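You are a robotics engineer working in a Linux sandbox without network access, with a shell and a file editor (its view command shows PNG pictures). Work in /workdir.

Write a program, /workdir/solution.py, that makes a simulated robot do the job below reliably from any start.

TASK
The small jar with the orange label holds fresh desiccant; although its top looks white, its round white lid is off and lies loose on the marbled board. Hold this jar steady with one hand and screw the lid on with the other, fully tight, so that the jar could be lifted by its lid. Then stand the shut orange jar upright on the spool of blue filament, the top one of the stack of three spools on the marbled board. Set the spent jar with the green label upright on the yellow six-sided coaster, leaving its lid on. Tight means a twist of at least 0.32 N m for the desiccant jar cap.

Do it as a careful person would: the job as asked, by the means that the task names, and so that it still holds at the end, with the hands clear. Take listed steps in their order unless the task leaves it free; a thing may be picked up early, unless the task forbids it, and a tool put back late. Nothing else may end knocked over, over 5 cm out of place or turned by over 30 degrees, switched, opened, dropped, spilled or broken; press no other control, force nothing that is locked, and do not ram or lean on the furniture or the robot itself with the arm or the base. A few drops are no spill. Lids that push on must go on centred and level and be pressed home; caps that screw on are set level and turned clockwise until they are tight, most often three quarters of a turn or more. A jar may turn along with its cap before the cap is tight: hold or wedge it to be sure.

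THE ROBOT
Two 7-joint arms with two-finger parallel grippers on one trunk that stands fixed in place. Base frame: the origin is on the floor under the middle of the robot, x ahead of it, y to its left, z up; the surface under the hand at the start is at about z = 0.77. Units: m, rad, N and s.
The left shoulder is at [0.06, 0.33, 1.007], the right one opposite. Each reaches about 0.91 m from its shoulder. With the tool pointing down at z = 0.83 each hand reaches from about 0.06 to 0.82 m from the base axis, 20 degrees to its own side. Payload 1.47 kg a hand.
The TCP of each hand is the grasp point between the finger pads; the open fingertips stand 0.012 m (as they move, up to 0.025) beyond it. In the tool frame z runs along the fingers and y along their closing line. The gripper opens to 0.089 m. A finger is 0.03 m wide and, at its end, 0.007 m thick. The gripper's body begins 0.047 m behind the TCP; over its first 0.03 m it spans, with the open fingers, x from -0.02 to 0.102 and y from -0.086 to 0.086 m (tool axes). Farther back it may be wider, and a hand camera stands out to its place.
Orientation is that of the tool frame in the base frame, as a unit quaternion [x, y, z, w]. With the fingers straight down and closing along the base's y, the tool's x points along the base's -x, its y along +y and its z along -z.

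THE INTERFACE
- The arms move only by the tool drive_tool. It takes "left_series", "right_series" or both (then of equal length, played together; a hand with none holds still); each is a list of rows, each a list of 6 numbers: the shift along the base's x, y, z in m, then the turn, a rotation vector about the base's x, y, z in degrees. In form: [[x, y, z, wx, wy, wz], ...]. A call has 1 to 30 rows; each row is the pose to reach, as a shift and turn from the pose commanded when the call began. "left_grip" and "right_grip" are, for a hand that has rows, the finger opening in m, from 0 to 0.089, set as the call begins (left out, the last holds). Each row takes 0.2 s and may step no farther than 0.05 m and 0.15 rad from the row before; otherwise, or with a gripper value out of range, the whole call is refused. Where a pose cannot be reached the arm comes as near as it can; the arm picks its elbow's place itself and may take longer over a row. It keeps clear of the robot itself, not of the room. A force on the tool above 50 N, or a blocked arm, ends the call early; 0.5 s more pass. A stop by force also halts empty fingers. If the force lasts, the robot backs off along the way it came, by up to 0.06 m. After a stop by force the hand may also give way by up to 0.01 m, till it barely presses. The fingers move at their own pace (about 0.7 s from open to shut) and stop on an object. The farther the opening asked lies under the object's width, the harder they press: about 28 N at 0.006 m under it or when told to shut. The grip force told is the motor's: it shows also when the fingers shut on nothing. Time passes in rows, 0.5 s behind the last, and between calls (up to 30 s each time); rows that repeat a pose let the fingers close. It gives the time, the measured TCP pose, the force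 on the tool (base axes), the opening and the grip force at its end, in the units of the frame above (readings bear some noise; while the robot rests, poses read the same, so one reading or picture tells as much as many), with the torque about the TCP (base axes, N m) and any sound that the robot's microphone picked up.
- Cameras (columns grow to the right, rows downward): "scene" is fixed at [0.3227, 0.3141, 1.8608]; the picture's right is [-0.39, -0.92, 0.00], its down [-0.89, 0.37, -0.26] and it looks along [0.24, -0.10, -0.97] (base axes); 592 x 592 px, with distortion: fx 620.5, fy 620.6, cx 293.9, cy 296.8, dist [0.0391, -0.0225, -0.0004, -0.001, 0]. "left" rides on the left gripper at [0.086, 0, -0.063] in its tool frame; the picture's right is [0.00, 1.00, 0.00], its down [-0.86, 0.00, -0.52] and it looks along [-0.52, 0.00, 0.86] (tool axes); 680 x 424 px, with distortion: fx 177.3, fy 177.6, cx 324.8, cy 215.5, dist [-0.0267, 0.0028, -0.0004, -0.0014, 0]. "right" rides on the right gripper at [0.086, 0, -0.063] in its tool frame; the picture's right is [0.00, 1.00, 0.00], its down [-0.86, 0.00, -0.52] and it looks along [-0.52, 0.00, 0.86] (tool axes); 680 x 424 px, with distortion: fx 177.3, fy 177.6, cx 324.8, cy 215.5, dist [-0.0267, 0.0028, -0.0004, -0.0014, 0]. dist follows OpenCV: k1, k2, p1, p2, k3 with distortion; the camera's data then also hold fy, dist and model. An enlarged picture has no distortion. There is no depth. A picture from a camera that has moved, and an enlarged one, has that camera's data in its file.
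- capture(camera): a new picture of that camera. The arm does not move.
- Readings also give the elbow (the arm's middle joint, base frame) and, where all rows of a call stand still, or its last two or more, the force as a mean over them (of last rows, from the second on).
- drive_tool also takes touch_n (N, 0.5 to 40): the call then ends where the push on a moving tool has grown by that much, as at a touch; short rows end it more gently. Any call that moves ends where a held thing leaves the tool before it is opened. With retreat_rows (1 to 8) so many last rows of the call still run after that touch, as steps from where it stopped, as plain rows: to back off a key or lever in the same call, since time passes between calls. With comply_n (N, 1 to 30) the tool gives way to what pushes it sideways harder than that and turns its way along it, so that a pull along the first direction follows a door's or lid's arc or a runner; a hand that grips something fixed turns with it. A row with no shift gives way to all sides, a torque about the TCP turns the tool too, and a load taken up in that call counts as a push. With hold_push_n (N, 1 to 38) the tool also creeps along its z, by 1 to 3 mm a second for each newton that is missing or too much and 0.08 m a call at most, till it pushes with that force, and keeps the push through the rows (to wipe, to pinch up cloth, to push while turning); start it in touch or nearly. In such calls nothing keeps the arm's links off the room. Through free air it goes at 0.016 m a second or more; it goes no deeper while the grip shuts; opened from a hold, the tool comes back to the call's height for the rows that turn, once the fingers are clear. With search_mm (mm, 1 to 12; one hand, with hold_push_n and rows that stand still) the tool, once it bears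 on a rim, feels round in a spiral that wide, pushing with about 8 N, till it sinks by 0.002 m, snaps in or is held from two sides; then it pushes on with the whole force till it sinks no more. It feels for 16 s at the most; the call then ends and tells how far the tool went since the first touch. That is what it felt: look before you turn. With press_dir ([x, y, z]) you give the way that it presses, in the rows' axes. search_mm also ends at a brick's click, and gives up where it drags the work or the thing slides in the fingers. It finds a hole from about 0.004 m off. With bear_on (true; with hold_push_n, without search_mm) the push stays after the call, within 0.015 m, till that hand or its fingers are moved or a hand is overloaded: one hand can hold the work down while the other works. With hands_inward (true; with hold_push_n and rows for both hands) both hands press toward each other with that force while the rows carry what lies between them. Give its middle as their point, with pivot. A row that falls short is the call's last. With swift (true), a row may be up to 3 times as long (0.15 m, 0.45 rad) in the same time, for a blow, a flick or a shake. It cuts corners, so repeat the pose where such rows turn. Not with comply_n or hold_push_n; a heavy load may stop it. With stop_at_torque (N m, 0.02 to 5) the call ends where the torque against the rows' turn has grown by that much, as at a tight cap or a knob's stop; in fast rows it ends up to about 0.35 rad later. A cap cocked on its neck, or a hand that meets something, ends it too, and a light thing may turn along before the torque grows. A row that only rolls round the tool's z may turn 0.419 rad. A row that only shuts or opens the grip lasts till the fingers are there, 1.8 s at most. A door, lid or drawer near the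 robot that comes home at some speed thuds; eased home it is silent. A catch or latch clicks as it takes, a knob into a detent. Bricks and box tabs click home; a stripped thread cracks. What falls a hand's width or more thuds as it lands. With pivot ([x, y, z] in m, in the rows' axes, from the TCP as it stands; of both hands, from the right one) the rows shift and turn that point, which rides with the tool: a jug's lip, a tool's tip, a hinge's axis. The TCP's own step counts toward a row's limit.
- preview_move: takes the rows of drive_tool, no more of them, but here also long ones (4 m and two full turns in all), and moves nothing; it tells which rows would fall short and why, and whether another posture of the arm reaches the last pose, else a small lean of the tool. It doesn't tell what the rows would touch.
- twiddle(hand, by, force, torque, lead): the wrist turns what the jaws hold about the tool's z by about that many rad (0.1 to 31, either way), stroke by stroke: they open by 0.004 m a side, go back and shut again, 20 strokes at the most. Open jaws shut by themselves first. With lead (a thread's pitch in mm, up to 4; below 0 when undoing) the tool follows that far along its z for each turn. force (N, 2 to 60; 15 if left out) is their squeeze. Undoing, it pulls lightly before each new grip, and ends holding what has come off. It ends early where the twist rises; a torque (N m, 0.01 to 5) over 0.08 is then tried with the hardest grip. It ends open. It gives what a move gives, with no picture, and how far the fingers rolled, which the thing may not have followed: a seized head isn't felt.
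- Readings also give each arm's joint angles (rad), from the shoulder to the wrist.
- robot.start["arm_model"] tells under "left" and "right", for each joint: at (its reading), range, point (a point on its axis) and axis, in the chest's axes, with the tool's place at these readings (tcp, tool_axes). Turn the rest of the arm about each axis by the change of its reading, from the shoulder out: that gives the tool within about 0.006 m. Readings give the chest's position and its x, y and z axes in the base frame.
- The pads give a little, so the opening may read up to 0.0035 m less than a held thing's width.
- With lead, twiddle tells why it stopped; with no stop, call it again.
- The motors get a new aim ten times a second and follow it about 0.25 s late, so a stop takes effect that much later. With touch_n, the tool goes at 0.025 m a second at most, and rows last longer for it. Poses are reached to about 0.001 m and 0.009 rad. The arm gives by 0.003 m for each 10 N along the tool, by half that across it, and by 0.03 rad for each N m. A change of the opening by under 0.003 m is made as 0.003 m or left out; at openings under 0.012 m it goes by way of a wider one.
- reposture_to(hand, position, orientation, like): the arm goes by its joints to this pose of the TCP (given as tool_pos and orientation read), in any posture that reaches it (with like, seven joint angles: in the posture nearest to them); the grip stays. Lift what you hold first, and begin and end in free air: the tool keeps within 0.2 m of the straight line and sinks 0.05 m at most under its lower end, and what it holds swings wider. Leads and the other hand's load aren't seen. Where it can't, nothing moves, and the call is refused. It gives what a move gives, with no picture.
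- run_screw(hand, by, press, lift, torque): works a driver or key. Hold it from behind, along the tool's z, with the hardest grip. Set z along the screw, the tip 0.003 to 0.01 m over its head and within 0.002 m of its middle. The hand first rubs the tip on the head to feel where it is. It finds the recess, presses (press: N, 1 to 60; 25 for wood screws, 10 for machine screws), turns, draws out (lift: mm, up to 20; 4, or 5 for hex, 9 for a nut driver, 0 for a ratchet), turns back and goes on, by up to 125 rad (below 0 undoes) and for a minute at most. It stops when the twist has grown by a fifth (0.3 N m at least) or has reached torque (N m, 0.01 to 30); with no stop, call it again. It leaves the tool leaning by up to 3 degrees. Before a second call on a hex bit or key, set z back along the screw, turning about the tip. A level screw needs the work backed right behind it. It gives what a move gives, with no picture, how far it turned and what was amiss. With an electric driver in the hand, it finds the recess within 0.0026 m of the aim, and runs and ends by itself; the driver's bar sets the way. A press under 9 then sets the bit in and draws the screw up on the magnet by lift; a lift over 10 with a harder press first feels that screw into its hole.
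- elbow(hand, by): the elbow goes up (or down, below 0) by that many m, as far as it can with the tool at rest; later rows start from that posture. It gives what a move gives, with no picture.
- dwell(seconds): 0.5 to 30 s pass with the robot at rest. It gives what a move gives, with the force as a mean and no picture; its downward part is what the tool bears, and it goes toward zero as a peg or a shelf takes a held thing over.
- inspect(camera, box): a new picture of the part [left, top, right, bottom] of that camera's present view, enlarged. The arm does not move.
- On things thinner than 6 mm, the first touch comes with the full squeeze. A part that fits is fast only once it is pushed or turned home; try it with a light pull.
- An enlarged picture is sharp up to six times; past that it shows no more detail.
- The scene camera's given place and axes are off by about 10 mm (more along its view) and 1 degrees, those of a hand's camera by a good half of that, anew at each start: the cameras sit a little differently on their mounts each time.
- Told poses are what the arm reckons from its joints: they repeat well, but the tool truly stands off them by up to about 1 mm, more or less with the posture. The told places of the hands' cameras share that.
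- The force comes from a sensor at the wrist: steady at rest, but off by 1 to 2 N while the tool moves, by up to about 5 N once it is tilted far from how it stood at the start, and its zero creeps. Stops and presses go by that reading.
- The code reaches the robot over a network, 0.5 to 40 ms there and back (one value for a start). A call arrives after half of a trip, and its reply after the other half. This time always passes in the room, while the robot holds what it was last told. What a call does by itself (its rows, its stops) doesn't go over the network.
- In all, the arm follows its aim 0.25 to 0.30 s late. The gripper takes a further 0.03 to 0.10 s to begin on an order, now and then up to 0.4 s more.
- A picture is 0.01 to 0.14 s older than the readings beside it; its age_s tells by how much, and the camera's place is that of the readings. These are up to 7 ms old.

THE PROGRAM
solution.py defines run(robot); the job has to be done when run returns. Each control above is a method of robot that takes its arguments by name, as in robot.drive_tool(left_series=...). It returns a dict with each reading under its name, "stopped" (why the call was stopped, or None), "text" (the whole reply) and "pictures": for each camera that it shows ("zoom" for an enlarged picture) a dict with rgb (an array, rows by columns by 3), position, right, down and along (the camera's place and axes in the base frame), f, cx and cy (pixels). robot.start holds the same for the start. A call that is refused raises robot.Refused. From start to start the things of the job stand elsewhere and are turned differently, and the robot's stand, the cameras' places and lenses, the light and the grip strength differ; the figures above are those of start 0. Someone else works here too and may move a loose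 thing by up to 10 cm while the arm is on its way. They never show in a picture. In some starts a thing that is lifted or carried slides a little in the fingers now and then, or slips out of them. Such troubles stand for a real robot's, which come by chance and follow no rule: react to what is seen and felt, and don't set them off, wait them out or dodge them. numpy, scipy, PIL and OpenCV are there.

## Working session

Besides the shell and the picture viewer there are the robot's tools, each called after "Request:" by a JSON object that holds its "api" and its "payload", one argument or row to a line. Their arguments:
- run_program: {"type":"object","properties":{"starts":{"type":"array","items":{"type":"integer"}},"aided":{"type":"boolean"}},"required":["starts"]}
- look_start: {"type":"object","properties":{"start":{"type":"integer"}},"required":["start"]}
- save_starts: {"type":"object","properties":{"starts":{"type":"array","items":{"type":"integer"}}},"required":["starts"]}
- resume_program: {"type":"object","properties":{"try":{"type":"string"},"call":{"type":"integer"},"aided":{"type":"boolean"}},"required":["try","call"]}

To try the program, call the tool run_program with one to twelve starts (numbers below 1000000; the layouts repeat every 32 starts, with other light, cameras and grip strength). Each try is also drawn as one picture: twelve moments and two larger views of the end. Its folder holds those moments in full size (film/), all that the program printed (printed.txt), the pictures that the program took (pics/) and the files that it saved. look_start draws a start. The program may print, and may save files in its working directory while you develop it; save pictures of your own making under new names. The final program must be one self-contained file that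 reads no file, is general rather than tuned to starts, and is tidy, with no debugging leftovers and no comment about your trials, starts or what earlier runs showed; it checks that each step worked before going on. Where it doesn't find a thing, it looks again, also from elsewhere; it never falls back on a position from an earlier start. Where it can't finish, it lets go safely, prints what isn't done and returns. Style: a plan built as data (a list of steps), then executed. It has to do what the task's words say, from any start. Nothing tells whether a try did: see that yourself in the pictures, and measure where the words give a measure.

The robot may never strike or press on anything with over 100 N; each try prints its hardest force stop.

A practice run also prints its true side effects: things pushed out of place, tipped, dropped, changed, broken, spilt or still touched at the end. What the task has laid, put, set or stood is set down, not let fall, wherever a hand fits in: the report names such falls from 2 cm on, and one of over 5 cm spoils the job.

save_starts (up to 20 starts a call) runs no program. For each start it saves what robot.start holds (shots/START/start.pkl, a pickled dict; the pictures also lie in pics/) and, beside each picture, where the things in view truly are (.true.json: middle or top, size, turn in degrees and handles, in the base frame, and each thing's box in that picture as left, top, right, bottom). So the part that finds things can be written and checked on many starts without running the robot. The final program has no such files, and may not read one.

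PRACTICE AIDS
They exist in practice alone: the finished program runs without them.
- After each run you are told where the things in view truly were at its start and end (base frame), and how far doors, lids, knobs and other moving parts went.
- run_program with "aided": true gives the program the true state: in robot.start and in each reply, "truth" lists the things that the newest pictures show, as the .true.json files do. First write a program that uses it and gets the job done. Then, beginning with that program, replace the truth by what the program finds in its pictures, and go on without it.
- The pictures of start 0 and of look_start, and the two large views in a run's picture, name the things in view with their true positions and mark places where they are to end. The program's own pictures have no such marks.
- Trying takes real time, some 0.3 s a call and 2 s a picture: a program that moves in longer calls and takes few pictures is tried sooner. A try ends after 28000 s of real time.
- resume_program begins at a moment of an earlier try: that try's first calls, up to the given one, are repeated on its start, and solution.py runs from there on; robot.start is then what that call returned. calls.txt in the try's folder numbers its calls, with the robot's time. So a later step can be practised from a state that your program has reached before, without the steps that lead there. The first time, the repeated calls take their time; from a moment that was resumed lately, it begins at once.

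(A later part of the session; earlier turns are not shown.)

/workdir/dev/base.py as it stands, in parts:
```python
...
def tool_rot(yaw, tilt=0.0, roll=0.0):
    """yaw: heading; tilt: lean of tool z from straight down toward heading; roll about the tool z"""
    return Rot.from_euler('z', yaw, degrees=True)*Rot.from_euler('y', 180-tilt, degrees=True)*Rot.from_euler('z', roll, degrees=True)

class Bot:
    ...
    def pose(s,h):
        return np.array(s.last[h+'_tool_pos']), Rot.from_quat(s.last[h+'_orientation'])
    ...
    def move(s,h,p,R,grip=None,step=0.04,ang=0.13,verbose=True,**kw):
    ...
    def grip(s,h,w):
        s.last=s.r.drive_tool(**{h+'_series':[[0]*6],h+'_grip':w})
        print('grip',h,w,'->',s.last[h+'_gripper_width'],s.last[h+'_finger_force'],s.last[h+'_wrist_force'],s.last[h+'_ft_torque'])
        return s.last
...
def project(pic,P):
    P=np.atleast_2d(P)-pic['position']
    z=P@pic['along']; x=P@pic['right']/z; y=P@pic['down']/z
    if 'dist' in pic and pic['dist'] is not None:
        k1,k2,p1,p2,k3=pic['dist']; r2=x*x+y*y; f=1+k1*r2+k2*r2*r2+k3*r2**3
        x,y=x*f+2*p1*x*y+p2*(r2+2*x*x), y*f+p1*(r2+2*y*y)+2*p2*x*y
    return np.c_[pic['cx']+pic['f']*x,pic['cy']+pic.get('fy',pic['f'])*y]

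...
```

```bash
cd /workdir; d=$(ls -d runs/* | tail -1); cat $d/printed.txt | cut -c1-230
```

```text
move left [0.3588 0.3017 0.8813] err [ 0.1  0.6 -0.1] 0.32 stop None F [-0.1, -0.1, -0.1] w 0.058 q [-0.337, -0.639, 0.237, 2.915, 0.78, 0.801, 1.504]
move left [0.3588 0.3017 0.8593] err [0.2 0.5 7.2] 0.35 stop stopped in row 10 (left hand): the force on the tool changed by as much as was asked; the commanded pose now lies on the row's line, as far along as the tool got F [0.3,
push z 0.8668 F [-2.2, -1.0, 6.2] Tz -0.01 w 0.058 | R F [1.2, -1.0, 0.2] Tz -0.03 stop None []     [(0.815, -106.0, 0), (0.845, -125.0, 0)]
a10 z 0.8667 F [-1.6, -1.6, 6.4] Tz 0.03 w 0.058 | R F [1.9, 0.2, -0.1] Tz -0.03 stop None []     [(0.815, -106.0, 0), (0.845, -135.0, 0)]
a20 z 0.8666 F [-2.0, 1.2, 7.0] Tz -0.01 w 0.058 | R F [0.7, -2.0, 0.5] Tz 0.04 stop None []     [(0.815, -106.0, 0), (0.845, -145.0, 0)]
a30 z 0.8662 F [-3.0, 1.3, 7.8] Tz 0.04 w 0.058 | R F [0.9, -0.6, 0.1] Tz -0.03 stop None []     [(0.815, -106.0, 0), (0.845, -155.0, 0)]
a40 z 0.8661 F [-2.7, 0.4, 8.6] Tz 0.02 w 0.058 | R F [0.6, -1.6, -0.2] Tz -0.12 stop None []     [(0.815, -106.0, 0), (0.845, -165.0, 0)]
a50 z 0.866 F [-0.6, 0.6, 5.4] Tz 0.01 w 0.058 | R F [1.8, -1.1, -0.1] Tz -0.03 stop None []     [(0.815, -106.0, 0), (0.844, -175.0, 0)]
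a60 z 0.866 F [-3.5, 1.7, 9.2] Tz 0.02 w 0.058 | R F [1.3, -0.8, -0.1] Tz -0.08 stop None []     [(0.815, -106.0, 0), (0.844, 175.0, 0)]
a70 z 0.8658 F [-2.7, 1.9, 7.2] Tz 0.02 w 0.058 | R F [1.9, -1.9, 0.0] Tz -0.05 stop None []     [(0.815, -106.0, 0), (0.844, 165.0, 0)]
grip left 0.068 -> 0.0676 0.2 [-0.4, -0.2, -0.5] [0.0, -0.05, 0.0]
grip left 0.045 -> 0.058 28.0 [0.6, 1.2, 0.1] [0.03, -0.08, 0.01]
a80 z 0.8635 F [1.0, 2.4, -0.3] Tz 0.06 w 0.058 | R F [-1.2, -2.5, 0.2] Tz -0.07 stop None []     [(0.815, -106.0, 0), (0.844, 155.0, 0)]
a90 z 0.8631 F [0.7, 1.3, -0.3] Tz 0.09 w 0.058 | R F [-1.3, -1.4, -0.2] Tz -0.04 stop None []     [(0.815, -106.0, 0), (0.844, 145.0, 0)]
a100 z 0.8634 F [0.9, 2.6, -0.4] Tz 0.08 w 0.058 | R F [-1.4, -2.7, 0.3] Tz -0.05 stop None []     [(0.815, -106.0, 0), (0.844, 135.0, 0)]
a110 z 0.8632 F [1.8, 2.0, -0.3] Tz 0.03 w 0.058 | R F [-1.8, -2.0, 0.0] Tz -0.03 stop None []     [(0.815, -106.0, 0), (0.844, 125.0, 0)]
a120 z 0.863 F [1.2, 2.4, -0.2] Tz 0.03 w 0.058 | R F [-1.0, -2.4, 0.0] Tz -0.02 stop None []     [(0.815, -106.0, 0), (0.844, 115.0, 0)]
a130 z 0.8629 F [1.5, 2.6, -0.3] Tz 0.04 w 0.058 | R F [-1.5, -2.6, 0.2] Tz -0.04 stop None []     [(0.815, -106.0, 0), (0.844, 105.0, 0)]
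a140 z 0.8628 F [1.1, 2.6, -0.1] Tz 0.06 w 0.058 | R F [-1.4, -2.8, 0.1] Tz -0.07 stop None []     [(0.815, -106.0, 0), (0.844, 95.0, 0)]
grip left 0.068 -> 0.068 0.1 [-0.2, 0.3, -0.1] [-0.04, -0.05, 0.01]
grip left 0.045 -> 0.0576 28.0 [0.2, 0.5, 0.2] [0.05, -0.07, 0.02]
a150 z 0.8628 F [0.2, 1.2, -0.2] Tz 0.03 w 0.0576 | R F [-0.1, -1.5, 0.0] Tz -0.05 stop None []     [(0.815, -106.0, 0), (0.843, 85.0, 0)]
a160 z 0.8627 F [0.0, 0.9, -0.1] Tz 0.04 w 0.0576 | R F [-0.2, -1.7, 0.0] Tz -0.06 stop None []     [(0.815, -106.0, 0), (0.843, 75.0, 0)]
a170 z 0.8624 F [0.6, 2.5, -0.4] Tz 0.05 w 0.0576 | R F [-0.6, -2.7, 0.0] Tz -0.06 stop None []     [(0.815, -106.0, 0), (0.843, 65.0, 0)]
a180 z 0.8623 F [-0.2, 2.0, -0.4] Tz 0.04 w 0.0576 | R F [0.2, -2.1, -0.1] Tz -0.03 stop None []     [(0.815, -106.0, 0), (0.843, 55.0, 0)]
a190 z 0.8621 F [-0.2, 2.1, 0.0] Tz 0.05 w 0.0576 | R F [0.1, -2.4, 0.2] Tz -0.06 stop None []     [(0.815, -106.0, 0), (0.843, 45.0, 0)]
a193 z 0.8622 F [0.4, 3.3, -0.1] Tz 0.05 w 0.0576 | R F [-0.7, -3.4, 0.4] Tz -0.09 stop None [] 
a196 z 0.8622 F [0.2, 3.0, 0.2] Tz 0.06 w 0.0576 | R F [-0.6, -3.2, 0.2] Tz -0.09 stop None [] 
a199 z 0.8621 F [0.3, 3.0, 0.0] Tz 0.04 w 0.0576 | R F [-0.3, -2.9, 0.1] Tz -0.07 stop None [] 
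a202 z 0.8621 F [0.3, 3.6, -0.4] Tz 0.05 w 0.0576 | R F [-0.5, -3.6, 0.2] Tz -0.07 stop None [] 
a205 z 0.862 F [0.2, 3.6, -0.3] Tz 0.05 w 0.0576 | R F [-0.5, -3.6, 0.4] Tz -0.08 stop None [] 
a208 z 0.862 F [0.2, 3.7, -0.2] Tz 0.05 w 0.0576 | R F [-0.7, -3.7, 0.3] Tz -0.09 stop None [] 
a211 z 0.8621 F [-0.3, 3.6, -0.1] Tz 0.06 w 0.0576 | R F [-0.3, -3.7, 0.4] Tz -0.07 stop None [] 
grip left 0.068 -> 0.0676 0.0 [-0.4, 0.0, -0.3] [-0.02, -0.05, 0.0]
grip left 0.045 -> 0.0572 27.8 [-0.6, 0.2, 0.0] [-0.01, -0.04, 0.0]
a214 z 0.8617 F [-0.3, 0.0, -0.1] Tz 0.05 w 0.0572 | R F [0.3, -0.3, -0.1] Tz -0.07 stop None [] 
a217 z 0.8616 F [-0.4, 0.2, -0.2] Tz 0.03 w 0.0572 | R F [-0.4, -0.2, -0.1] Tz -0.09 stop None [] 
a220 z 0.8616 F [-0.3, -0.6, -0.2] Tz 0.04 w 0.0572 | R F [0.2, -0.1, -0.1] Tz -0.06 stop None []     [(0.815, -106.0, 0), (0.843, 15.0, 0)]
a223 z 0.8616 F [-0.6, -0.2, 0.1] Tz 0.06 w 0.0572 | R F [-0.2, -0.2, 0.0] Tz -0.07 stop None [] 
a226 z 0.8616 F [-0.2, 0.9, 0.1] Tz 0.05 w 0.0572 | R F [-0.3, -0.8, 0.1] Tz -0.07 stop None [] 
a229 z 0.8615 F [-0.4, 0.6, -0.6] Tz 0.06 w 0.0572 | R F [-0.1, -0.5, -0.1] Tz -0.07 stop None [] 
a232 z 0.8615 F [-0.1, 0.0, -0.1] Tz 0.04 w 0.0572 | R F [-0.4, -0.3, -0.3] Tz -0.08 stop None [] 
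a235 z 0.8615 F [0.3, 0.8, 0.0] Tz 0.03 w 0.0572 | R F [-0.3, -0.9, 0.2] Tz -0.06 stop None [] 
a238 z 0.8614 F [0.2, 0.1, -0.5] Tz 0.05 w 0.0572 | R F [-0.4, -0.6, 0.2] Tz -0.08 stop None [] 
a241 z 0.8616 F [0.4, 1.1, -0.2] Tz 0.03 w 0.0572 | R F [-0.5, -1.2, 0.7] Tz -0.06 stop None [] 
a244 z 0.8618 F [0.1, 0.6, -0.2] Tz 0.09 w 0.0572 | R F [-0.3, -0.9, 1.2] Tz -0.11 stop None [] 
a247 z 0.8614 F [-0.3, 0.3, -0.2] Tz 0.14 w 0.0572 | R F [-0.2, -0.5, 0.4] Tz -0.17 stop None [] 
a250 z 0.8617 F [-0.2, 1.3, -0.4] Tz 0.24 w 0.0572 | R F [-0.3, -1.4, 1.3] Tz -0.23 stop None []     [(0.816, -106.0, 0), (0.843, -15.0, 0)]
a253 z 0.8617 F [-0.1, 0.9, 0.2] Tz 0.27 w 0.0572 | R F [-0.1, -1.0, 1.4] Tz -0.32 stop None []     [(0.816, -106.0, 0), (0.843, -17.0, 0)]
a256 z 0.8613 F [-0.5, 1.3, -0.3] Tz 0.34 w 0.0572 | R F [0.0, -1.1, 0.8] Tz -0.4 stop None []     [(0.815, -106.0, 0), (0.842, -20.0, 0)]
a259 z 0.8616 F [0.2, 1.7, -0.2] Tz 0.4 w 0.0572 | R F [-0.4, -1.7, 1.4] Tz -0.47 stop None []     [(0.816, -106.0, 0), (0.843, -23.0, 0)]
a262 z 0.8613 F [-0.3, 2.3, -0.1] Tz 0.48 w 0.0572 | R F [-0.2, -2.3, 1.2] Tz -0.51 stop None []     [(0.815, -106.0, 0), (0.842, -26.0, 0)]
a265 z 0.8616 F [-0.2, 1.2, -0.2] Tz 0.54 w 0.0572 | R F [-0.4, -1.4, 1.2] Tz -0.57 stop None []     [(0.816, -107.0, 0), (0.843, -29.0, 0)]
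a268 z 0.8616 F [0.4, 1.8, -0.1] Tz 0.58 w 0.0572 | R F [-0.6, -1.9, 1.6] Tz -0.6 stop None []     [(0.816, -107.0, 0), (0.843, -32.0, 0)]
grip left 0.068 -> 0.0684 0.0 [-0.3, 0.3, -0.3] [-0.05, -0.06, 0.01]
open z 0.8619 F [-0.3, 0.3, -0.3] Tz 0.01 w 0.0684 | R F [-0.5, -0.1, 0.0] Tz -0.03 stop None []     [(0.815, -106.0, 0), (0.842, -31.0, 0)]
t: 127.5
left_tool_pos: [0.3618, 0.3024, 0.8619]
left_orientation: [0.81, 0.546, -0.177, 0.121]
left_wrist_force: [-0.3, 0.3, -0.3]
left_mean force: [-0.28, 0.37, -0.65]
left_ft_torque: [-0.05, -0.06, 0.01]
left_gripper_width: 0.0684
left_finger_force: 0.0
left_joint angles: [-0.246, -0.232, 0.094, 2.613, 0.457, 1.04, 0.74]
left_elbow: [0.0451, 0.3209, 1.3041]
right_tool_pos: [0.36, 0.2941, 0.8117]
right_orientation: [0.578, 0.579, 0.407, -0.406]
right_wrist_force: [-0.5, -0.1, 0.0]
right_mean force: [-0.51, -0.41, 0.63]
right_ft_torque: [0.04, 0.02, -0.03]
right_gripper_width: 0.0576
right_finger_force: 27.0
right_joint angles: [0.679, 0.763, 0.382, 1.78, 2.243, 0.586, -2.831]
right_elbow: [0.2329, -0.1659, 1.185]
left joints allow a turn about the tool's z of: [3.84, -2.443]
chest position: [0.0001, 0.0, 1.007]
chest axes: [[1.0, 0.0, 0.0], [0.0, 1.0, 0.0], [0.0, 0.0, 1.0]]
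```

```bash
cd /workdir; cat > dev/e7.py <<'E'
def rd(b,tag):
    l=b.last
    known=('t:','left_','right_','chest','left joints','right joints')
    extra=[x for x in l['text'].split('\n') if not x.startswith(known)]
    print(tag,'p',l['left_tool_pos'],'F',l['left_wrist_force'],'T',l['left_ft_torque'],'w',l['left_gripper_width'],'| R F',l['right_wrist_force'],'Tz',l['right_ft_torque'][2],[e[:60] for e in extra],end=' ')
def cap(robot):
    r=robot.capture(camera='right'); t=r['truth']
    if isinstance(t,dict): t=t['things']
    print('   ',[(x['centre'],x['yaw'],x['tilt']) for x in t if 'desicc' in x['name'] and x['centre'][1]<0.35])
def run(robot):
    b=Bot(robot)
    off=np.array([0.0071,0,0.0202]); W=np.array([0.36,0.30])
    def tcp(c,R): return np.array(c)-R.apply(off)
    R=tool_rot(-55,25)
    for d in (0.006,0.004,0.003,0.002,0.001):
        b.move('left',tcp([W[0],W[1]+d,0.858],R),R,step=0.01,verbose=False)
        b.move('left',tcp([W[0],W[1]+d,0.838],R),R,step=0.002,touch_n=3,verbose=False)
        rd(b,'touch %g'%d); cap(robot)
        p,_=b.pose('left')
        if p[2]<0.870: break
        b.move('left',p+[0,0,0.006],R,verbose=False)
    b.last=robot.drive_tool(left_series=[[0,0,0.002,0,0,0]]*3)
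    rd(b,'pull'); cap(robot)
    b.last=robot.drive_tool(left_series=[[0,0,-0.002,0,0,0]]*3)
    b.last=robot.drive_tool(left_series=[[0]*6]*6,hold_push_n=6,press_dir=[0,0,-1])
    rd(b,'push'); cap(robot)
    tot=0; done=False; peak=0
    for s in range(8):
        turned=0
        while turned<70:
            d=35 if tot<210 else 5
            p,R=b.pose('left')
            piv=[W[0]-p[0],W[1]-p[1],-0.02]
            n=int(np.ceil(d/6))
            b.last=robot.drive_tool(left_series=[[0,0,-0.003*d/360*min(1,k/n),0,0,-d*min(1,k/n)] for k in range(1,n+3)],pivot=piv)
            turned+=d; tot+=d
            rd(b,'a%d'%tot); cap(robot)
            T=b.last['left_ft_torque'][2]; peak=max(peak,T)
            if peak>0.5 and T<0.3: done=True; break
        if done or tot>330: break
        b.grip('left',0.068)
        p,R=b.pose('left')
        R0=tool_rot(-55,25)
        b.move('left',tcp([W[0],W[1],0.844],R0),R0,verbose=False)
        b.grip('left',0.0)
E
cat dev/base.py dev/e7.py > solution.py
```

```text
(no output)
```

Request:
{"api": "resume_program", "payload": {
  "try": "006_start4",
  "call": 58,
  "aided": true
}}

```text
start 4: the program ran to its end; ended at 124 s after 104 calls; force stops 0; side effects: gel is still touched; gel/cap is still touched; picture: runs/009_start4/film.png
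truly, at the start (base frame, m): desiccant jar middle [0.361, 0.31, 0.815], turned -105.0 degrees; filament spool middle [0.815, 0.382, 0.951], turned -10.0 degrees; desiccant jar middle [0.5, 0.42, 0.815], turned -90.0 degrees; hexagon coaster middle [0.604, 0.364, 0.789], turned 79.0 degrees; desiccant jar cap middle [0.5, 0.42, 0.842], turned -90.0 degrees; first filament printer head middle [0.646, 0.07, 0.945], slid to 0.0 (shut 0.0, open 0.235); desiccant jar cap middle [0.39, 0.2, 0.792], turned -90.0 degrees
truly, at the end (base frame, m): desiccant jar middle [0.36, 0.298, 0.816], turned -130.0 degrees; filament spool middle [0.815, 0.382, 0.951], turned -10.0 degrees; desiccant jar middle [0.5, 0.42, 0.815], turned -90.0 degrees; hexagon coaster middle [0.604, 0.364, 0.789], turned 79.0 degrees; desiccant jar cap middle [0.359, 0.297, 0.842], turned -61.0 degrees; desiccant jar cap middle [0.5, 0.42, 0.842], turned -90.0 degrees; memory stick middle [0.523, 0.03, 0.812], turned 90.0 degrees; first filament printer wiring loom middle [0.678, 0.222, 0.857]; marbled board middle [0.665, 0.095, 0.778], turned -90.0 degrees; first filament printer first levelling wheel middle [0.62, 0.035, 0.853], turned to 0.0 degrees (shut -90.0, open 90.0); first filament printer head middle [0.646, 0.07, 0.945], slid to 0.0 (shut 0.0, open 0.235); next key middle [0.18, 0.629, 0.791], slid to -0.0 (shut 0.0, open 0.003); down key middle [0.153, 0.629, 0.791], slid to -0.0 (shut 0.0, open 0.003); back key middle [0.127, 0.629, 0.791], slid to -0.0 (shut 0.0, open 0.003); up key middle [0.153, 0.648, 0.791], slid to -0.0 (shut 0.0, open 0.003); save key middle [0.18, 0.667, 0.791], slid to -0.0 (shut 0.0, open 0.003)
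truly, parts that move: first filament printer head slides from 0 (shut) to 235 (open) mm: 0 at the start, 0 to 0 on the way, 0 at the end; first filament printer first levelling wheel turns from -90 (shut) to 90 (open) degrees: 0 at the start, 0 to 0 on the way, 0 at the end; next key slides from 0 (shut) to 3 (open) mm: -0 at the start, -0 to -0 on the way, -0 at the end; down key slides from 0 (shut) to 3 (open) mm: -0 at the start, -0 to -0 on the way, -0 at the end; back key slides from 0 (shut) to 3 (open) mm: -0 at the start, -0 to -0 on the way, -0 at the end; up key slides from 0 (shut) to 3 (open) mm: -0 at the start, -0 to -0 on the way, -0 at the end; save key slides from 0 (shut) to 3 (open) mm: -0 at the start, -0 to -0 on the way, -0 at the end
.299, 0.842], -45.0, 0)]
a290 p [0.3589, 0.3018, 0.8652] F [1.6, -1.3, 0.3] T [-0.12, -0.05, 0.72] w 0.058 | R F [-2.0, 1.4, 0.0] Tz -0.75 []     [([0.36, 0.299, 0.815], -119.0, 0), ([0.36, 0.299, 0.842], -50.0, 0)]
a295 p [0.359, 0.302, 0.8654] F [2.0, -0.9, -0.4] T [-0.01, -0.11, 0.56] w 0.058 | R F [-1.9, 0.8, 0.3] Tz -0.57 []     [([0.36, 0.299, 0.815], -125.0, 0), ([0.36, 0.3, 0.842], -56.0, 0)]
a300 p [0.3592, 0.3024, 0.8653] F [1.9, -1.9, 0.1] T [-0.03, -0.07, 1.07] w 0.058 | R F [-2.2, 1.4, 0.3] Tz -1.08 []     [([0.36, 0.3, 0.815], -128.0, 0), ([0.36, 0.3, 0.842], -59.0, 0)]
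a305 p [0.3596, 0.3031, 0.8648] F [1.7, 2.0, -0.4] T [0.01, -0.09, 0.96] w 0.058 | R F [-1.7, -2.2, 0.6] Tz -0.96 []     [([0.36, 0.298, 0.815], -128.0, 0), ([0.36, 0.298, 0.842], -59.0, 0)]
a310 p [0.3601, 0.3024, 0.865] F [0.4, 1.5, 0.2] T [0.02, -0.04, 0.8] w 0.0576 | R F [-0.9, -1.5, 0.1] Tz -0.84 []     [([0.36, 0.299, 0.815], -128.0, 0), ([0.36, 0.299, 0.842], -59.0, 0)]
a315 p [0.3601, 0.3023, 0.8651] F [0.5, 1.0, 0.2] T [-0.01, -0.06, 1.13] w 0.0572 | R F [-1.6, -1.0, 0.1] Tz -1.15 []     [([0.36, 0.299, 0.815], -129.0, 0), ([0.36, 0.299, 0.842], -60.0, 0)]
a320 p [0.3602, 0.303, 0.8653] F [1.9, 1.4, -0.1] T [-0.01, -0.06, 1.34] w 0.0576 | R F [-2.5, -1.4, 0.8] Tz -1.37 []     [([0.36, 0.298, 0.816], -130.0, 1), ([0.36, 0.298, 0.842], -62.0, 1)]
a325 p [0.3604, 0.3027, 0.8652] F [1.8, 1.5, -0.3] T [-0.01, -0.02, 1.06] w 0.058 | R F [-2.5, -1.5, 0.9] Tz -1.11 []     [([0.36, 0.298, 0.816], -130.0, 1), ([0.36, 0.298, 0.842], -61.0, 1)]
a330 p [0.3617, 0.3034, 0.8657] F [2.1, 3.2, 0.9] T [0.01, -0.18, 0.87] w 0.0576 | R F [-3.1, -4.1, 2.3] Tz -0.89 []     [([0.36, 0.298, 0.815], -130.0, 1), ([0.36, 0.297, 0.842], -61.0, 1)]
a335 p [0.3623, 0.3033, 0.8657] F [2.0, 4.0, 0.6] T [0.03, -0.21, 1.09] w 0.0576 | R F [-3.2, -3.8, 1.8] Tz -1.12 []     [([0.36, 0.297, 0.816], -130.0, 1), ([0.36, 0.297, 0.842], -61.0, 1)]
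a340 p [0.3618, 0.3025, 0.8655] F [1.9, 1.7, 2.0] T [0.01, -0.03, 1.03] w 0.058 | R F [-2.6, -2.2, 1.3] Tz -1.07 []     [([0.36, 0.298, 0.816], -130.0, 1), ([0.36, 0.298, 0.842], -62.0, 1)]
a345 p [0.3613, 0.301, 0.8653] F [0.7, -0.7, 2.7] T [-0.03, -0.05, 0.97] w 0.058 | R F [-2.3, -0.3, 0.8] Tz -1.03 []     [([0.36, 0.298, 0.815], -130.0, 0), ([0.36, 0.298, 0.842], -62.0, 0)]
a350 p [0.3627, 0.3024, 0.8655] F [2.6, 3.2, 0.0] T [0.05, 0.02, 0.75] w 0.0576 | R F [-3.2, -2.4, 1.5] Tz -0.8 []     [([0.36, 0.298, 0.816], -130.0, 1), ([0.359, 0.297, 0.842], -61.0, 1)]
```

```bash
cd /workdir; d=$(ls -d runs/* | tail -1); cat $d/printed.txt | cut -c1-330
```

```text
touch 0.006 p [0.3595, 0.3077, 0.8722] F [-0.5, 0.1, 0.5] T [0.0, -0.07, 0.0] w 0.058 | R F [0.1, -0.3, -0.1] Tz 0.01 ['stopped in row 5 (left hand): the force on the tool changed ']     [([0.36, 0.3, 0.815], -106.0, 0), ([0.36, 0.306, 0.851], -125.0, 0)]
touch 0.004 p [0.3589, 0.3055, 0.8722] F [0.0, 0.3, 0.2] T [-0.01, -0.01, -0.02] w 0.058 | R F [0.2, -0.3, -0.1] Tz 0.03 ['stopped in row 5 (left hand): the force on the tool changed ']     [([0.36, 0.3, 0.815], -106.0, 0), ([0.36, 0.304, 0.851], -125.0, 0)]
touch 0.003 p [0.3589, 0.3047, 0.8724] F [-0.3, -0.1, -0.2] T [0.02, -0.06, 0.01] w 0.058 | R F [0.1, -0.5, -0.2] Tz 0.01 ['stopped in row 6 (left hand): the force on the tool changed ']     [([0.36, 0.3, 0.815], -106.0, 0), ([0.36, 0.303, 0.851], -125.0, 0)]
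touch 0.002 p [0.3595, 0.3038, 0.872] F [-0.3, 0.1, 0.0] T [-0.01, -0.05, 0.01] w 0.058 | R F [0.2, -0.5, -0.1] Tz 0.01 ['stopped in row 6 (left hand): the force on the tool changed ']     [([0.36, 0.3, 0.815], -106.0, 0), ([0.36, 0.302, 0.85], -125.0, 1)]
touch 0.001 p [0.3585, 0.3032, 0.868] F [0.1, -0.1, 1.0] T [-0.01, 0.04, -0.03] w 0.058 | R F [0.2, -0.2, -0.1] Tz 0.01 ['stopped in row 8 (left hand): the force on the tool changed ']     [([0.36, 0.301, 0.815], -105.0, 0), ([0.36, 0.301, 0.846], -126.0, 3)]
pull p [0.3587, 0.3033, 0.8701] F [0.0, 0.0, -0.2] T [0.0, -0.02, -0.02] w 0.058 | R F [0.2, -0.4, 0.0] Tz 0.0 []     [([0.36, 0.301, 0.815], -105.0, 0), ([0.36, 0.301, 0.848], -126.0, 3)]
push p [0.3586, 0.303, 0.8665] F [-2.2, -0.6, 4.9] T [0.02, 0.08, -0.01] w 0.058 | R F [0.7, 0.5, 0.0] Tz 0.04 []     [([0.36, 0.301, 0.815], -105.0, 0), ([0.36, 0.301, 0.845], -126.0, 0)]
a35 p [0.3607, 0.3034, 0.8664] F [-2.0, -1.5, 3.9] T [-0.04, -0.04, 0.05] w 0.058 | R F [2.4, 0.4, -0.2] Tz -0.08 []     [([0.36, 0.301, 0.815], -105.0, 0), ([0.36, 0.301, 0.845], -161.0, 0)]
a70 p [0.3618, 0.3025, 0.8659] F [-3.0, 0.0, 6.6] T [0.03, -0.01, 0.04] w 0.058 | R F [2.4, 0.7, -0.1] Tz -0.04 []     [([0.36, 0.3, 0.815], -105.0, 0), ([0.36, 0.3, 0.844], 164.0, 0)]
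grip left 0.068 -> 0.0676 0.1 [-0.2, 0.2, -0.1] [-0.03, -0.04, 0.02]
grip left 0.0 -> 0.058 28.1 [-0.1, -0.2, -0.3] [0.01, -0.01, 0.0]
a105 p [0.3606, 0.302, 0.8631] F [-0.9, 0.9, -0.3] T [0.02, -0.04, 0.04] w 0.058 | R F [0.6, -1.5, -0.3] Tz -0.06 []     [([0.36, 0.3, 0.815], -105.0, 0), ([0.36, 0.3, 0.844], 130.0, 0)]
a140 p [0.3617, 0.3018, 0.8628] F [-1.2, 0.9, 0.3] T [0.12, -0.07, 0.03] w 0.058 | R F [0.9, -1.4, -0.2] Tz -0.05 []     [([0.36, 0.3, 0.815], -105.0, 0), ([0.36, 0.3, 0.843], 95.0, 0)]
grip left 0.068 -> 0.068 0.0 [-0.1, -0.1, -0.2] [0.0, -0.02, -0.01]
grip left 0.0 -> 0.0576 27.5 [-0.1, 0.2, 0.0] [-0.02, -0.02, -0.01]
a175 p [0.3605, 0.3025, 0.8657] F [-1.0, 1.3, -0.2] T [0.07, -0.1, 0.05] w 0.0576 | R F [0.6, -1.8, 0.0] Tz -0.04 []     [([0.36, 0.3, 0.815], -105.0, 0), ([0.36, 0.3, 0.843], 60.0, 0)]
a210 p [0.3617, 0.302, 0.8653] F [-0.8, 1.5, -0.3] T [0.01, -0.04, 0.03] w 0.0576 | R F [0.6, -1.8, -0.2] Tz -0.06 []     [([0.36, 0.3, 0.815], -105.0, 0), ([0.36, 0.3, 0.843], 25.0, 0)]
grip left 0.068 -> 0.0676 0.1 [0.0, 0.0, -0.3] [-0.01, 0.0, -0.01]
grip left 0.0 -> 0.0572 27.7 [0.0, 1.1, 0.0] [-0.15, 0.02, -0.02]
a215 p [0.3592, 0.3026, 0.865] F [-0.1, -0.3, -0.4] T [0.0, -0.01, 0.04] w 0.0572 | R F [0.1, -0.2, 0.0] Tz -0.07 []     [([0.36, 0.301, 0.815], -105.0, 0), ([0.36, 0.301, 0.843], 20.0, 0)]
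a220 p [0.3594, 0.3027, 0.8649] F [-0.3, 0.2, -0.1] T [-0.03, 0.0, 0.02] w 0.0572 | R F [0.3, -0.1, -0.1] Tz -0.06 []     [([0.36, 0.301, 0.815], -105.0, 0), ([0.36, 0.301, 0.843], 15.0, 0)]
a225 p [0.3595, 0.3027, 0.8649] F [-0.5, -0.2, -0.1] T [0.03, -0.03, 0.04] w 0.0572 | R F [0.3, -0.3, -0.1] Tz -0.06 []     [([0.36, 0.301, 0.815], -105.0, 0), ([0.36, 0.301, 0.843], 10.0, 0)]
a230 p [0.3597, 0.3027, 0.8647] F [-0.2, -0.3, -0.4] T [0.0, -0.02, 0.05] w 0.0572 | R F [0.1, -0.3, -0.2] Tz -0.07 []     [([0.36, 0.301, 0.815], -105.0, 0), ([0.36, 0.301, 0.842], 5.0, 0)]
a235 p [0.3599, 0.3028, 0.8646] F [-0.4, -0.2, -0.5] T [-0.02, -0.03, 0.04] w 0.0572 | R F [0.3, -0.1, -0.1] Tz -0.06 []     [([0.36, 0.301, 0.815], -105.0, 0), ([0.36, 0.301, 0.842], 0.0, 0)]
a240 p [0.3606, 0.3027, 0.8648] F [-1.5, 0.1, 0.0] T [-0.01, -0.05, 0.05] w 0.0572 | R F [1.3, -0.3, -0.1] Tz -0.07 []     [([0.36, 0.3, 0.815], -105.0, 0), ([0.36, 0.3, 0.842], -5.0, 0)]
a245 p [0.3602, 0.3029, 0.8648] F [-1.3, 0.0, 0.0] T [0.06, 0.01, 0.12] w 0.0572 | R F [0.6, -0.4, -0.2] Tz -0.14 []     [([0.36, 0.301, 0.815], -105.0, 0), ([0.36, 0.301, 0.842], -10.0, 0)]
a250 p [0.3606, 0.3029, 0.8647] F [-1.3, 0.2, -0.2] T [0.02, -0.06, 0.18] w 0.0572 | R F [1.0, -0.4, 0.0] Tz -0.18 []     [([0.36, 0.301, 0.815], -105.0, 0), ([0.36, 0.301, 0.842], -15.0, 0)]
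a255 p [0.3612, 0.3026, 0.8646] F [-2.0, 0.3, -0.2] T [-0.02, 0.02, 0.32] w 0.0572 | R F [1.8, -0.3, -0.1] Tz -0.35 []     [([0.361, 0.3, 0.815], -106.0, 0), ([0.361, 0.3, 0.842], -19.0, 0)]
a260 p [0.3612, 0.3024, 0.8651] F [-0.9, 1.1, -0.1] T [0.05, -0.01, 0.43] w 0.0572 | R F [0.6, -1.4, 0.9] Tz -0.46 []     [([0.36, 0.3, 0.816], -106.0, 0), ([0.36, 0.3, 0.843], -24.0, 0)]
a265 p [0.3613, 0.3024, 0.8646] F [-0.7, 0.8, -0.3] T [-0.02, 0.02, 0.51] w 0.0572 | R F [0.6, -0.8, 0.2] Tz -0.55 []     [([0.36, 0.3, 0.815], -106.0, 0), ([0.36, 0.3, 0.842], -29.0, 0)]
a270 p [0.3615, 0.3019, 0.8648] F [-0.5, 1.7, -0.4] T [0.04, -0.03, 0.58] w 0.0572 | R F [0.3, -2.0, 0.8] Tz -0.6 []     [([0.36, 0.3, 0.816], -106.0, 0), ([0.36, 0.3, 0.842], -34.0, 0)]
a275 p [0.3618, 0.302, 0.8651] F [-0.3, 1.4, -0.1] T [0.02, -0.05, 1.04] w 0.0572 | R F [-0.3, -1.5, 1.3] Tz -1.03 []     [([0.361, 0.3, 0.816], -107.0, 0), ([0.361, 0.3, 0.843], -38.0, 0)]
a280 p [0.3622, 0.3014, 0.8643] F [-0.9, 0.2, -0.4] T [-0.07, 0.03, 0.96] w 0.0572 | R F [0.4, -0.2, 0.1] Tz -1.0 []     [([0.361, 0.3, 0.815], -112.0, 0), ([0.361, 0.3, 0.842], -44.0, 0)]
grip left 0.068 -> 0.0676 0.0 [-0.1, 0.0, -0.2] [-0.01, -0.02, -0.01]
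grip left 0.0 -> 0.058 27.3 [-0.4, 0.6, 0.0] [-0.02, -0.1, 0.02]
a285 p [0.3589, 0.3016, 0.8651] F [1.5, -0.7, -0.1] T [-0.03, -0.09, 0.94] w 0.058 | R F [-1.8, 0.3, 0.0] Tz -0.96 []     [([0.36, 0.299, 0.815], -114.0, 0), ([0.36, 0.299, 0.842], -45.0, 0)]
a290 p [0.3589, 0.3018, 0.8652] F [1.6, -1.3, 0.3] T [-0.12, -0.05, 0.72] w 0.058 | R F [-2.0, 1.4, 0.0] Tz -0.75 []     [([0.36, 0.299, 0.815], -119.0, 0), ([0.36, 0.299, 0.842], -50.0, 0)]
a295 p [0.359, 0.302, 0.8654] F [2.0, -0.9, -0.4] T [-0.01, -0.11, 0.56] w 0.058 | R F [-1.9, 0.8, 0.3] Tz -0.57 []     [([0.36, 0.299, 0.815], -125.0, 0), ([0.36, 0.3, 0.842], -56.0, 0)]
a300 p [0.3592, 0.3024, 0.8653] F [1.9, -1.9, 0.1] T [-0.03, -0.07, 1.07] w 0.058 | R F [-2.2, 1.4, 0.3] Tz -1.08 []     [([0.36, 0.3, 0.815], -128.0, 0), ([0.36, 0.3, 0.842], -59.0, 0)]
a305 p [0.3596, 0.3031, 0.8648] F [1.7, 2.0, -0.4] T [0.01, -0.09, 0.96] w 0.058 | R F [-1.7, -2.2, 0.6] Tz -0.96 []     [([0.36, 0.298, 0.815], -128.0, 0), ([0.36, 0.298, 0.842], -59.0, 0)]
a310 p [0.3601, 0.3024, 0.865] F [0.4, 1.5, 0.2] T [0.02, -0.04, 0.8] w 0.0576 | R F [-0.9, -1.5, 0.1] Tz -0.84 []     [([0.36, 0.299, 0.815], -128.0, 0), ([0.36, 0.299, 0.842], -59.0, 0)]
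a315 p [0.3601, 0.3023, 0.8651] F [0.5, 1.0, 0.2] T [-0.01, -0.06, 1.13] w 0.0572 | R F [-1.6, -1.0, 0.1] Tz -1.15 []     [([0.36, 0.299, 0.815], -129.0, 0), ([0.36, 0.299, 0.842], -60.0, 0)]
a320 p [0.3602, 0.303, 0.8653] F [1.9, 1.4, -0.1] T [-0.01, -0.06, 1.34] w 0.0576 | R F [-2.5, -1.4, 0.8] Tz -1.37 []     [([0.36, 0.298, 0.816], -130.0, 1), ([0.36, 0.298, 0.842], -62.0, 1)]
a325 p [0.3604, 0.3027, 0.8652] F [1.8, 1.5, -0.3] T [-0.01, -0.02, 1.06] w 0.058 | R F [-2.5, -1.5, 0.9] Tz -1.11 []     [([0.36, 0.298, 0.816], -130.0, 1), ([0.36, 0.298, 0.842], -61.0, 1)]
a330 p [0.3617, 0.3034, 0.8657] F [2.1, 3.2, 0.9] T [0.01, -0.18, 0.87] w 0.0576 | R F [-3.1, -4.1, 2.3] Tz -0.89 []     [([0.36, 0.298, 0.815], -130.0, 1), ([0.36, 0.297, 0.842], -61.0, 1)]
a335 p [0.3623, 0.3033, 0.8657] F [2.0, 4.0, 0.6] T [0.03, -0.21, 1.09] w 0.0576 | R F [-3.2, -3.8, 1.8] Tz -1.12 []     [([0.36, 0.297, 0.816], -130.0, 1), ([0.36, 0.297, 0.842], -61.0, 1)]
a340 p [0.3618, 0.3025, 0.8655] F [1.9, 1.7, 2.0] T [0.01, -0.03, 1.03] w 0.058 | R F [-2.6, -2.2, 1.3] Tz -1.07 []     [([0.36, 0.298, 0.816], -130.0, 1), ([0.36, 0.298, 0.842], -62.0, 1)]
a345 p [0.3613, 0.301, 0.8653] F [0.7, -0.7, 2.7] T [-0.03, -0.05, 0.97] w 0.058 | R F [-2.3, -0.3, 0.8] Tz -1.03 []     [([0.36, 0.298, 0.815], -130.0, 0), ([0.36, 0.298, 0.842], -62.0, 0)]
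a350 p [0.3627, 0.3024, 0.8655] F [2.6, 3.2, 0.0] T [0.05, 0.02, 0.75] w 0.0576 | R F [-3.2, -2.4, 1.5] Tz -0.8 []     [([0.36, 0.298, 0.816], -130.0, 1), ([0.359, 0.297, 0.842], -61.0, 1)]
```

```bash
cd /workdir; cat > dev/e8.py <<'E'
def run(robot):
    b=Bot(robot); data=[]; known={}
    def upd(r):
        t=r['truth']
        if isinstance(t,dict): t=t['things']
        jars=[x for x in t if x['name']=='desiccant jar']
        for x in t:
            if x['name']=='hexagon coaster': known['coaster']=x
            if x['name']=='filament spool' and x['centre'][2]<1.1: known['spool']=x
            if x['name']=='desiccant jar':
                if 'green' in known and 'orange' in known:
                    k=min(('green','orange'),key=lambda k:np.linalg.norm(np.array(known[k]['centre'])-x['centre'])+0.002*abs(known[k]['yaw']-x['yaw']))
                else: k='green' if x['yaw']==-90 else 'orange'
                known[k]=x
        for x in t:
            if x['name']=='desiccant jar cap' and np.linalg.norm(np.array(x['centre'])-known['green']['centre'])>0.04: known['lid']=x
    def shot(tag,zooms=()):
        r=robot.capture(camera='left'); upd(r); pic=r['pictures']['left']
        data.append(dict(tag=tag,pic=pic,pose=(b.last['left_tool_pos'],b.last['left_orientation']),w=b.last['left_gripper_width'],truth=dict(known)))
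        for k in zooms:
            P=np.array(known[k]['centre']); P[2]=known[k]['foot_top_z'][1]-0.006
            rad=(0.13 if k=='spool' else 0.06)*pic['f']/((P-pic['position'])@pic['along'])
            u=project(pic,P)[0]
            box=[int(np.clip(u[0]-rad,0,680)),int(np.clip(u[1]-rad,0,424)),int(np.clip(u[0]+rad,0,680)),int(np.clip(u[1]+rad,0,424))]
            z=robot.inspect(camera='left',box=box)['pictures']['zoom']
            data.append(dict(tag=tag+':'+k,pic=z,pose=data[-1]['pose'],w=data[-1]['w'],truth=dict(known)))
    def mv(p,R,**k): return b.move('left',p,R,verbose=False,**k)
    upd(robot.start)
    for i,(p,y,t) in enumerate([([0.42,0.38,1.08],0,0),([0.44,0.36,1.0],0,20),([0.42,0.40,1.0],-90,0),([0.42,0.36,1.0],-170,0),([0.42,0.36,0.98],-90,25)]):
        mv(p,tool_rot(y,t)); shot('survey%d'%i)
    s=np.array(known['spool']['centre'])
    mv([0.5,0.38,1.08],tool_rot(0,20)); mv([s[0]-0.15,s[1],1.12],tool_rot(0,25)); shot('spool',['spool'])
    mv([0.5,0.38,1.08],tool_rot(0,0))
    c=known['coaster']['centre']; mv([c[0],c[1],0.93],tool_rot(0)); shot('coaster',['coaster'])
    for k,z,yaw in (('lid',0.8095,0),('orange',0.83,0),('green',0.83,0)):
        for it in range(3):
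            c=np.array(known[k]['centre'])
            others=[np.array(known[o]['centre'])-c for o in ('lid','orange','green') if o!=k]
            d=min(others,key=lambda v:np.hypot(*v[:2])); yaw=(np.degrees(np.arctan2(d[1],d[0]))+150)%180-150
            R=tool_rot(yaw)
            mv([c[0],c[1],0.92],R,grip=0.08); shot(k+'hover',[k] if it==0 else [])
            if np.linalg.norm(known[k]['centre']-c)<0.003: break
        mv([c[0],c[1],z],R,step=0.02); b.last=robot.drive_tool(left_series=[[0]*6],left_grip=0.03)
        def rel(tag):
            shot(k+tag); p,Rr=b.pose('left'); x=known[k]
            print(k,tag,'t',b.last['t'],np.round((x['centre']-p)*1000),'tilt',x['tilt'],'w',b.last['left_gripper_width'],b.last['stopped'] or '')
            return b.last['left_gripper_width']>0.05
        ok=rel('grip')
        for tag,q in (('up1',[0,0,0.015]),('up2',[0,0,0.09]),('side',[0.03,0.12,0.09]),('high',[0.0,0,0.22]),('down',[0,0,0.015])):
            if not ok: break
            mv(np.array([c[0],c[1],z])+q,R,step=0.025); ok=rel(tag)
        if ok: mv([c[0],c[1],z-0.01],R,step=0.004,touch_n=3)
        b.last=robot.drive_tool(left_series=[[0]*6],left_grip=0.08)
        p,_=b.pose('left'); mv([p[0],p[1],max(0.93,p[2])],R)
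        if not ok: shot(k+'lost'); print(known[k])
    pickle.dump(data,open('data.pkl','wb'))
E
cat dev/base.py dev/e8.py > solution.py
```

```text
(no output)
```

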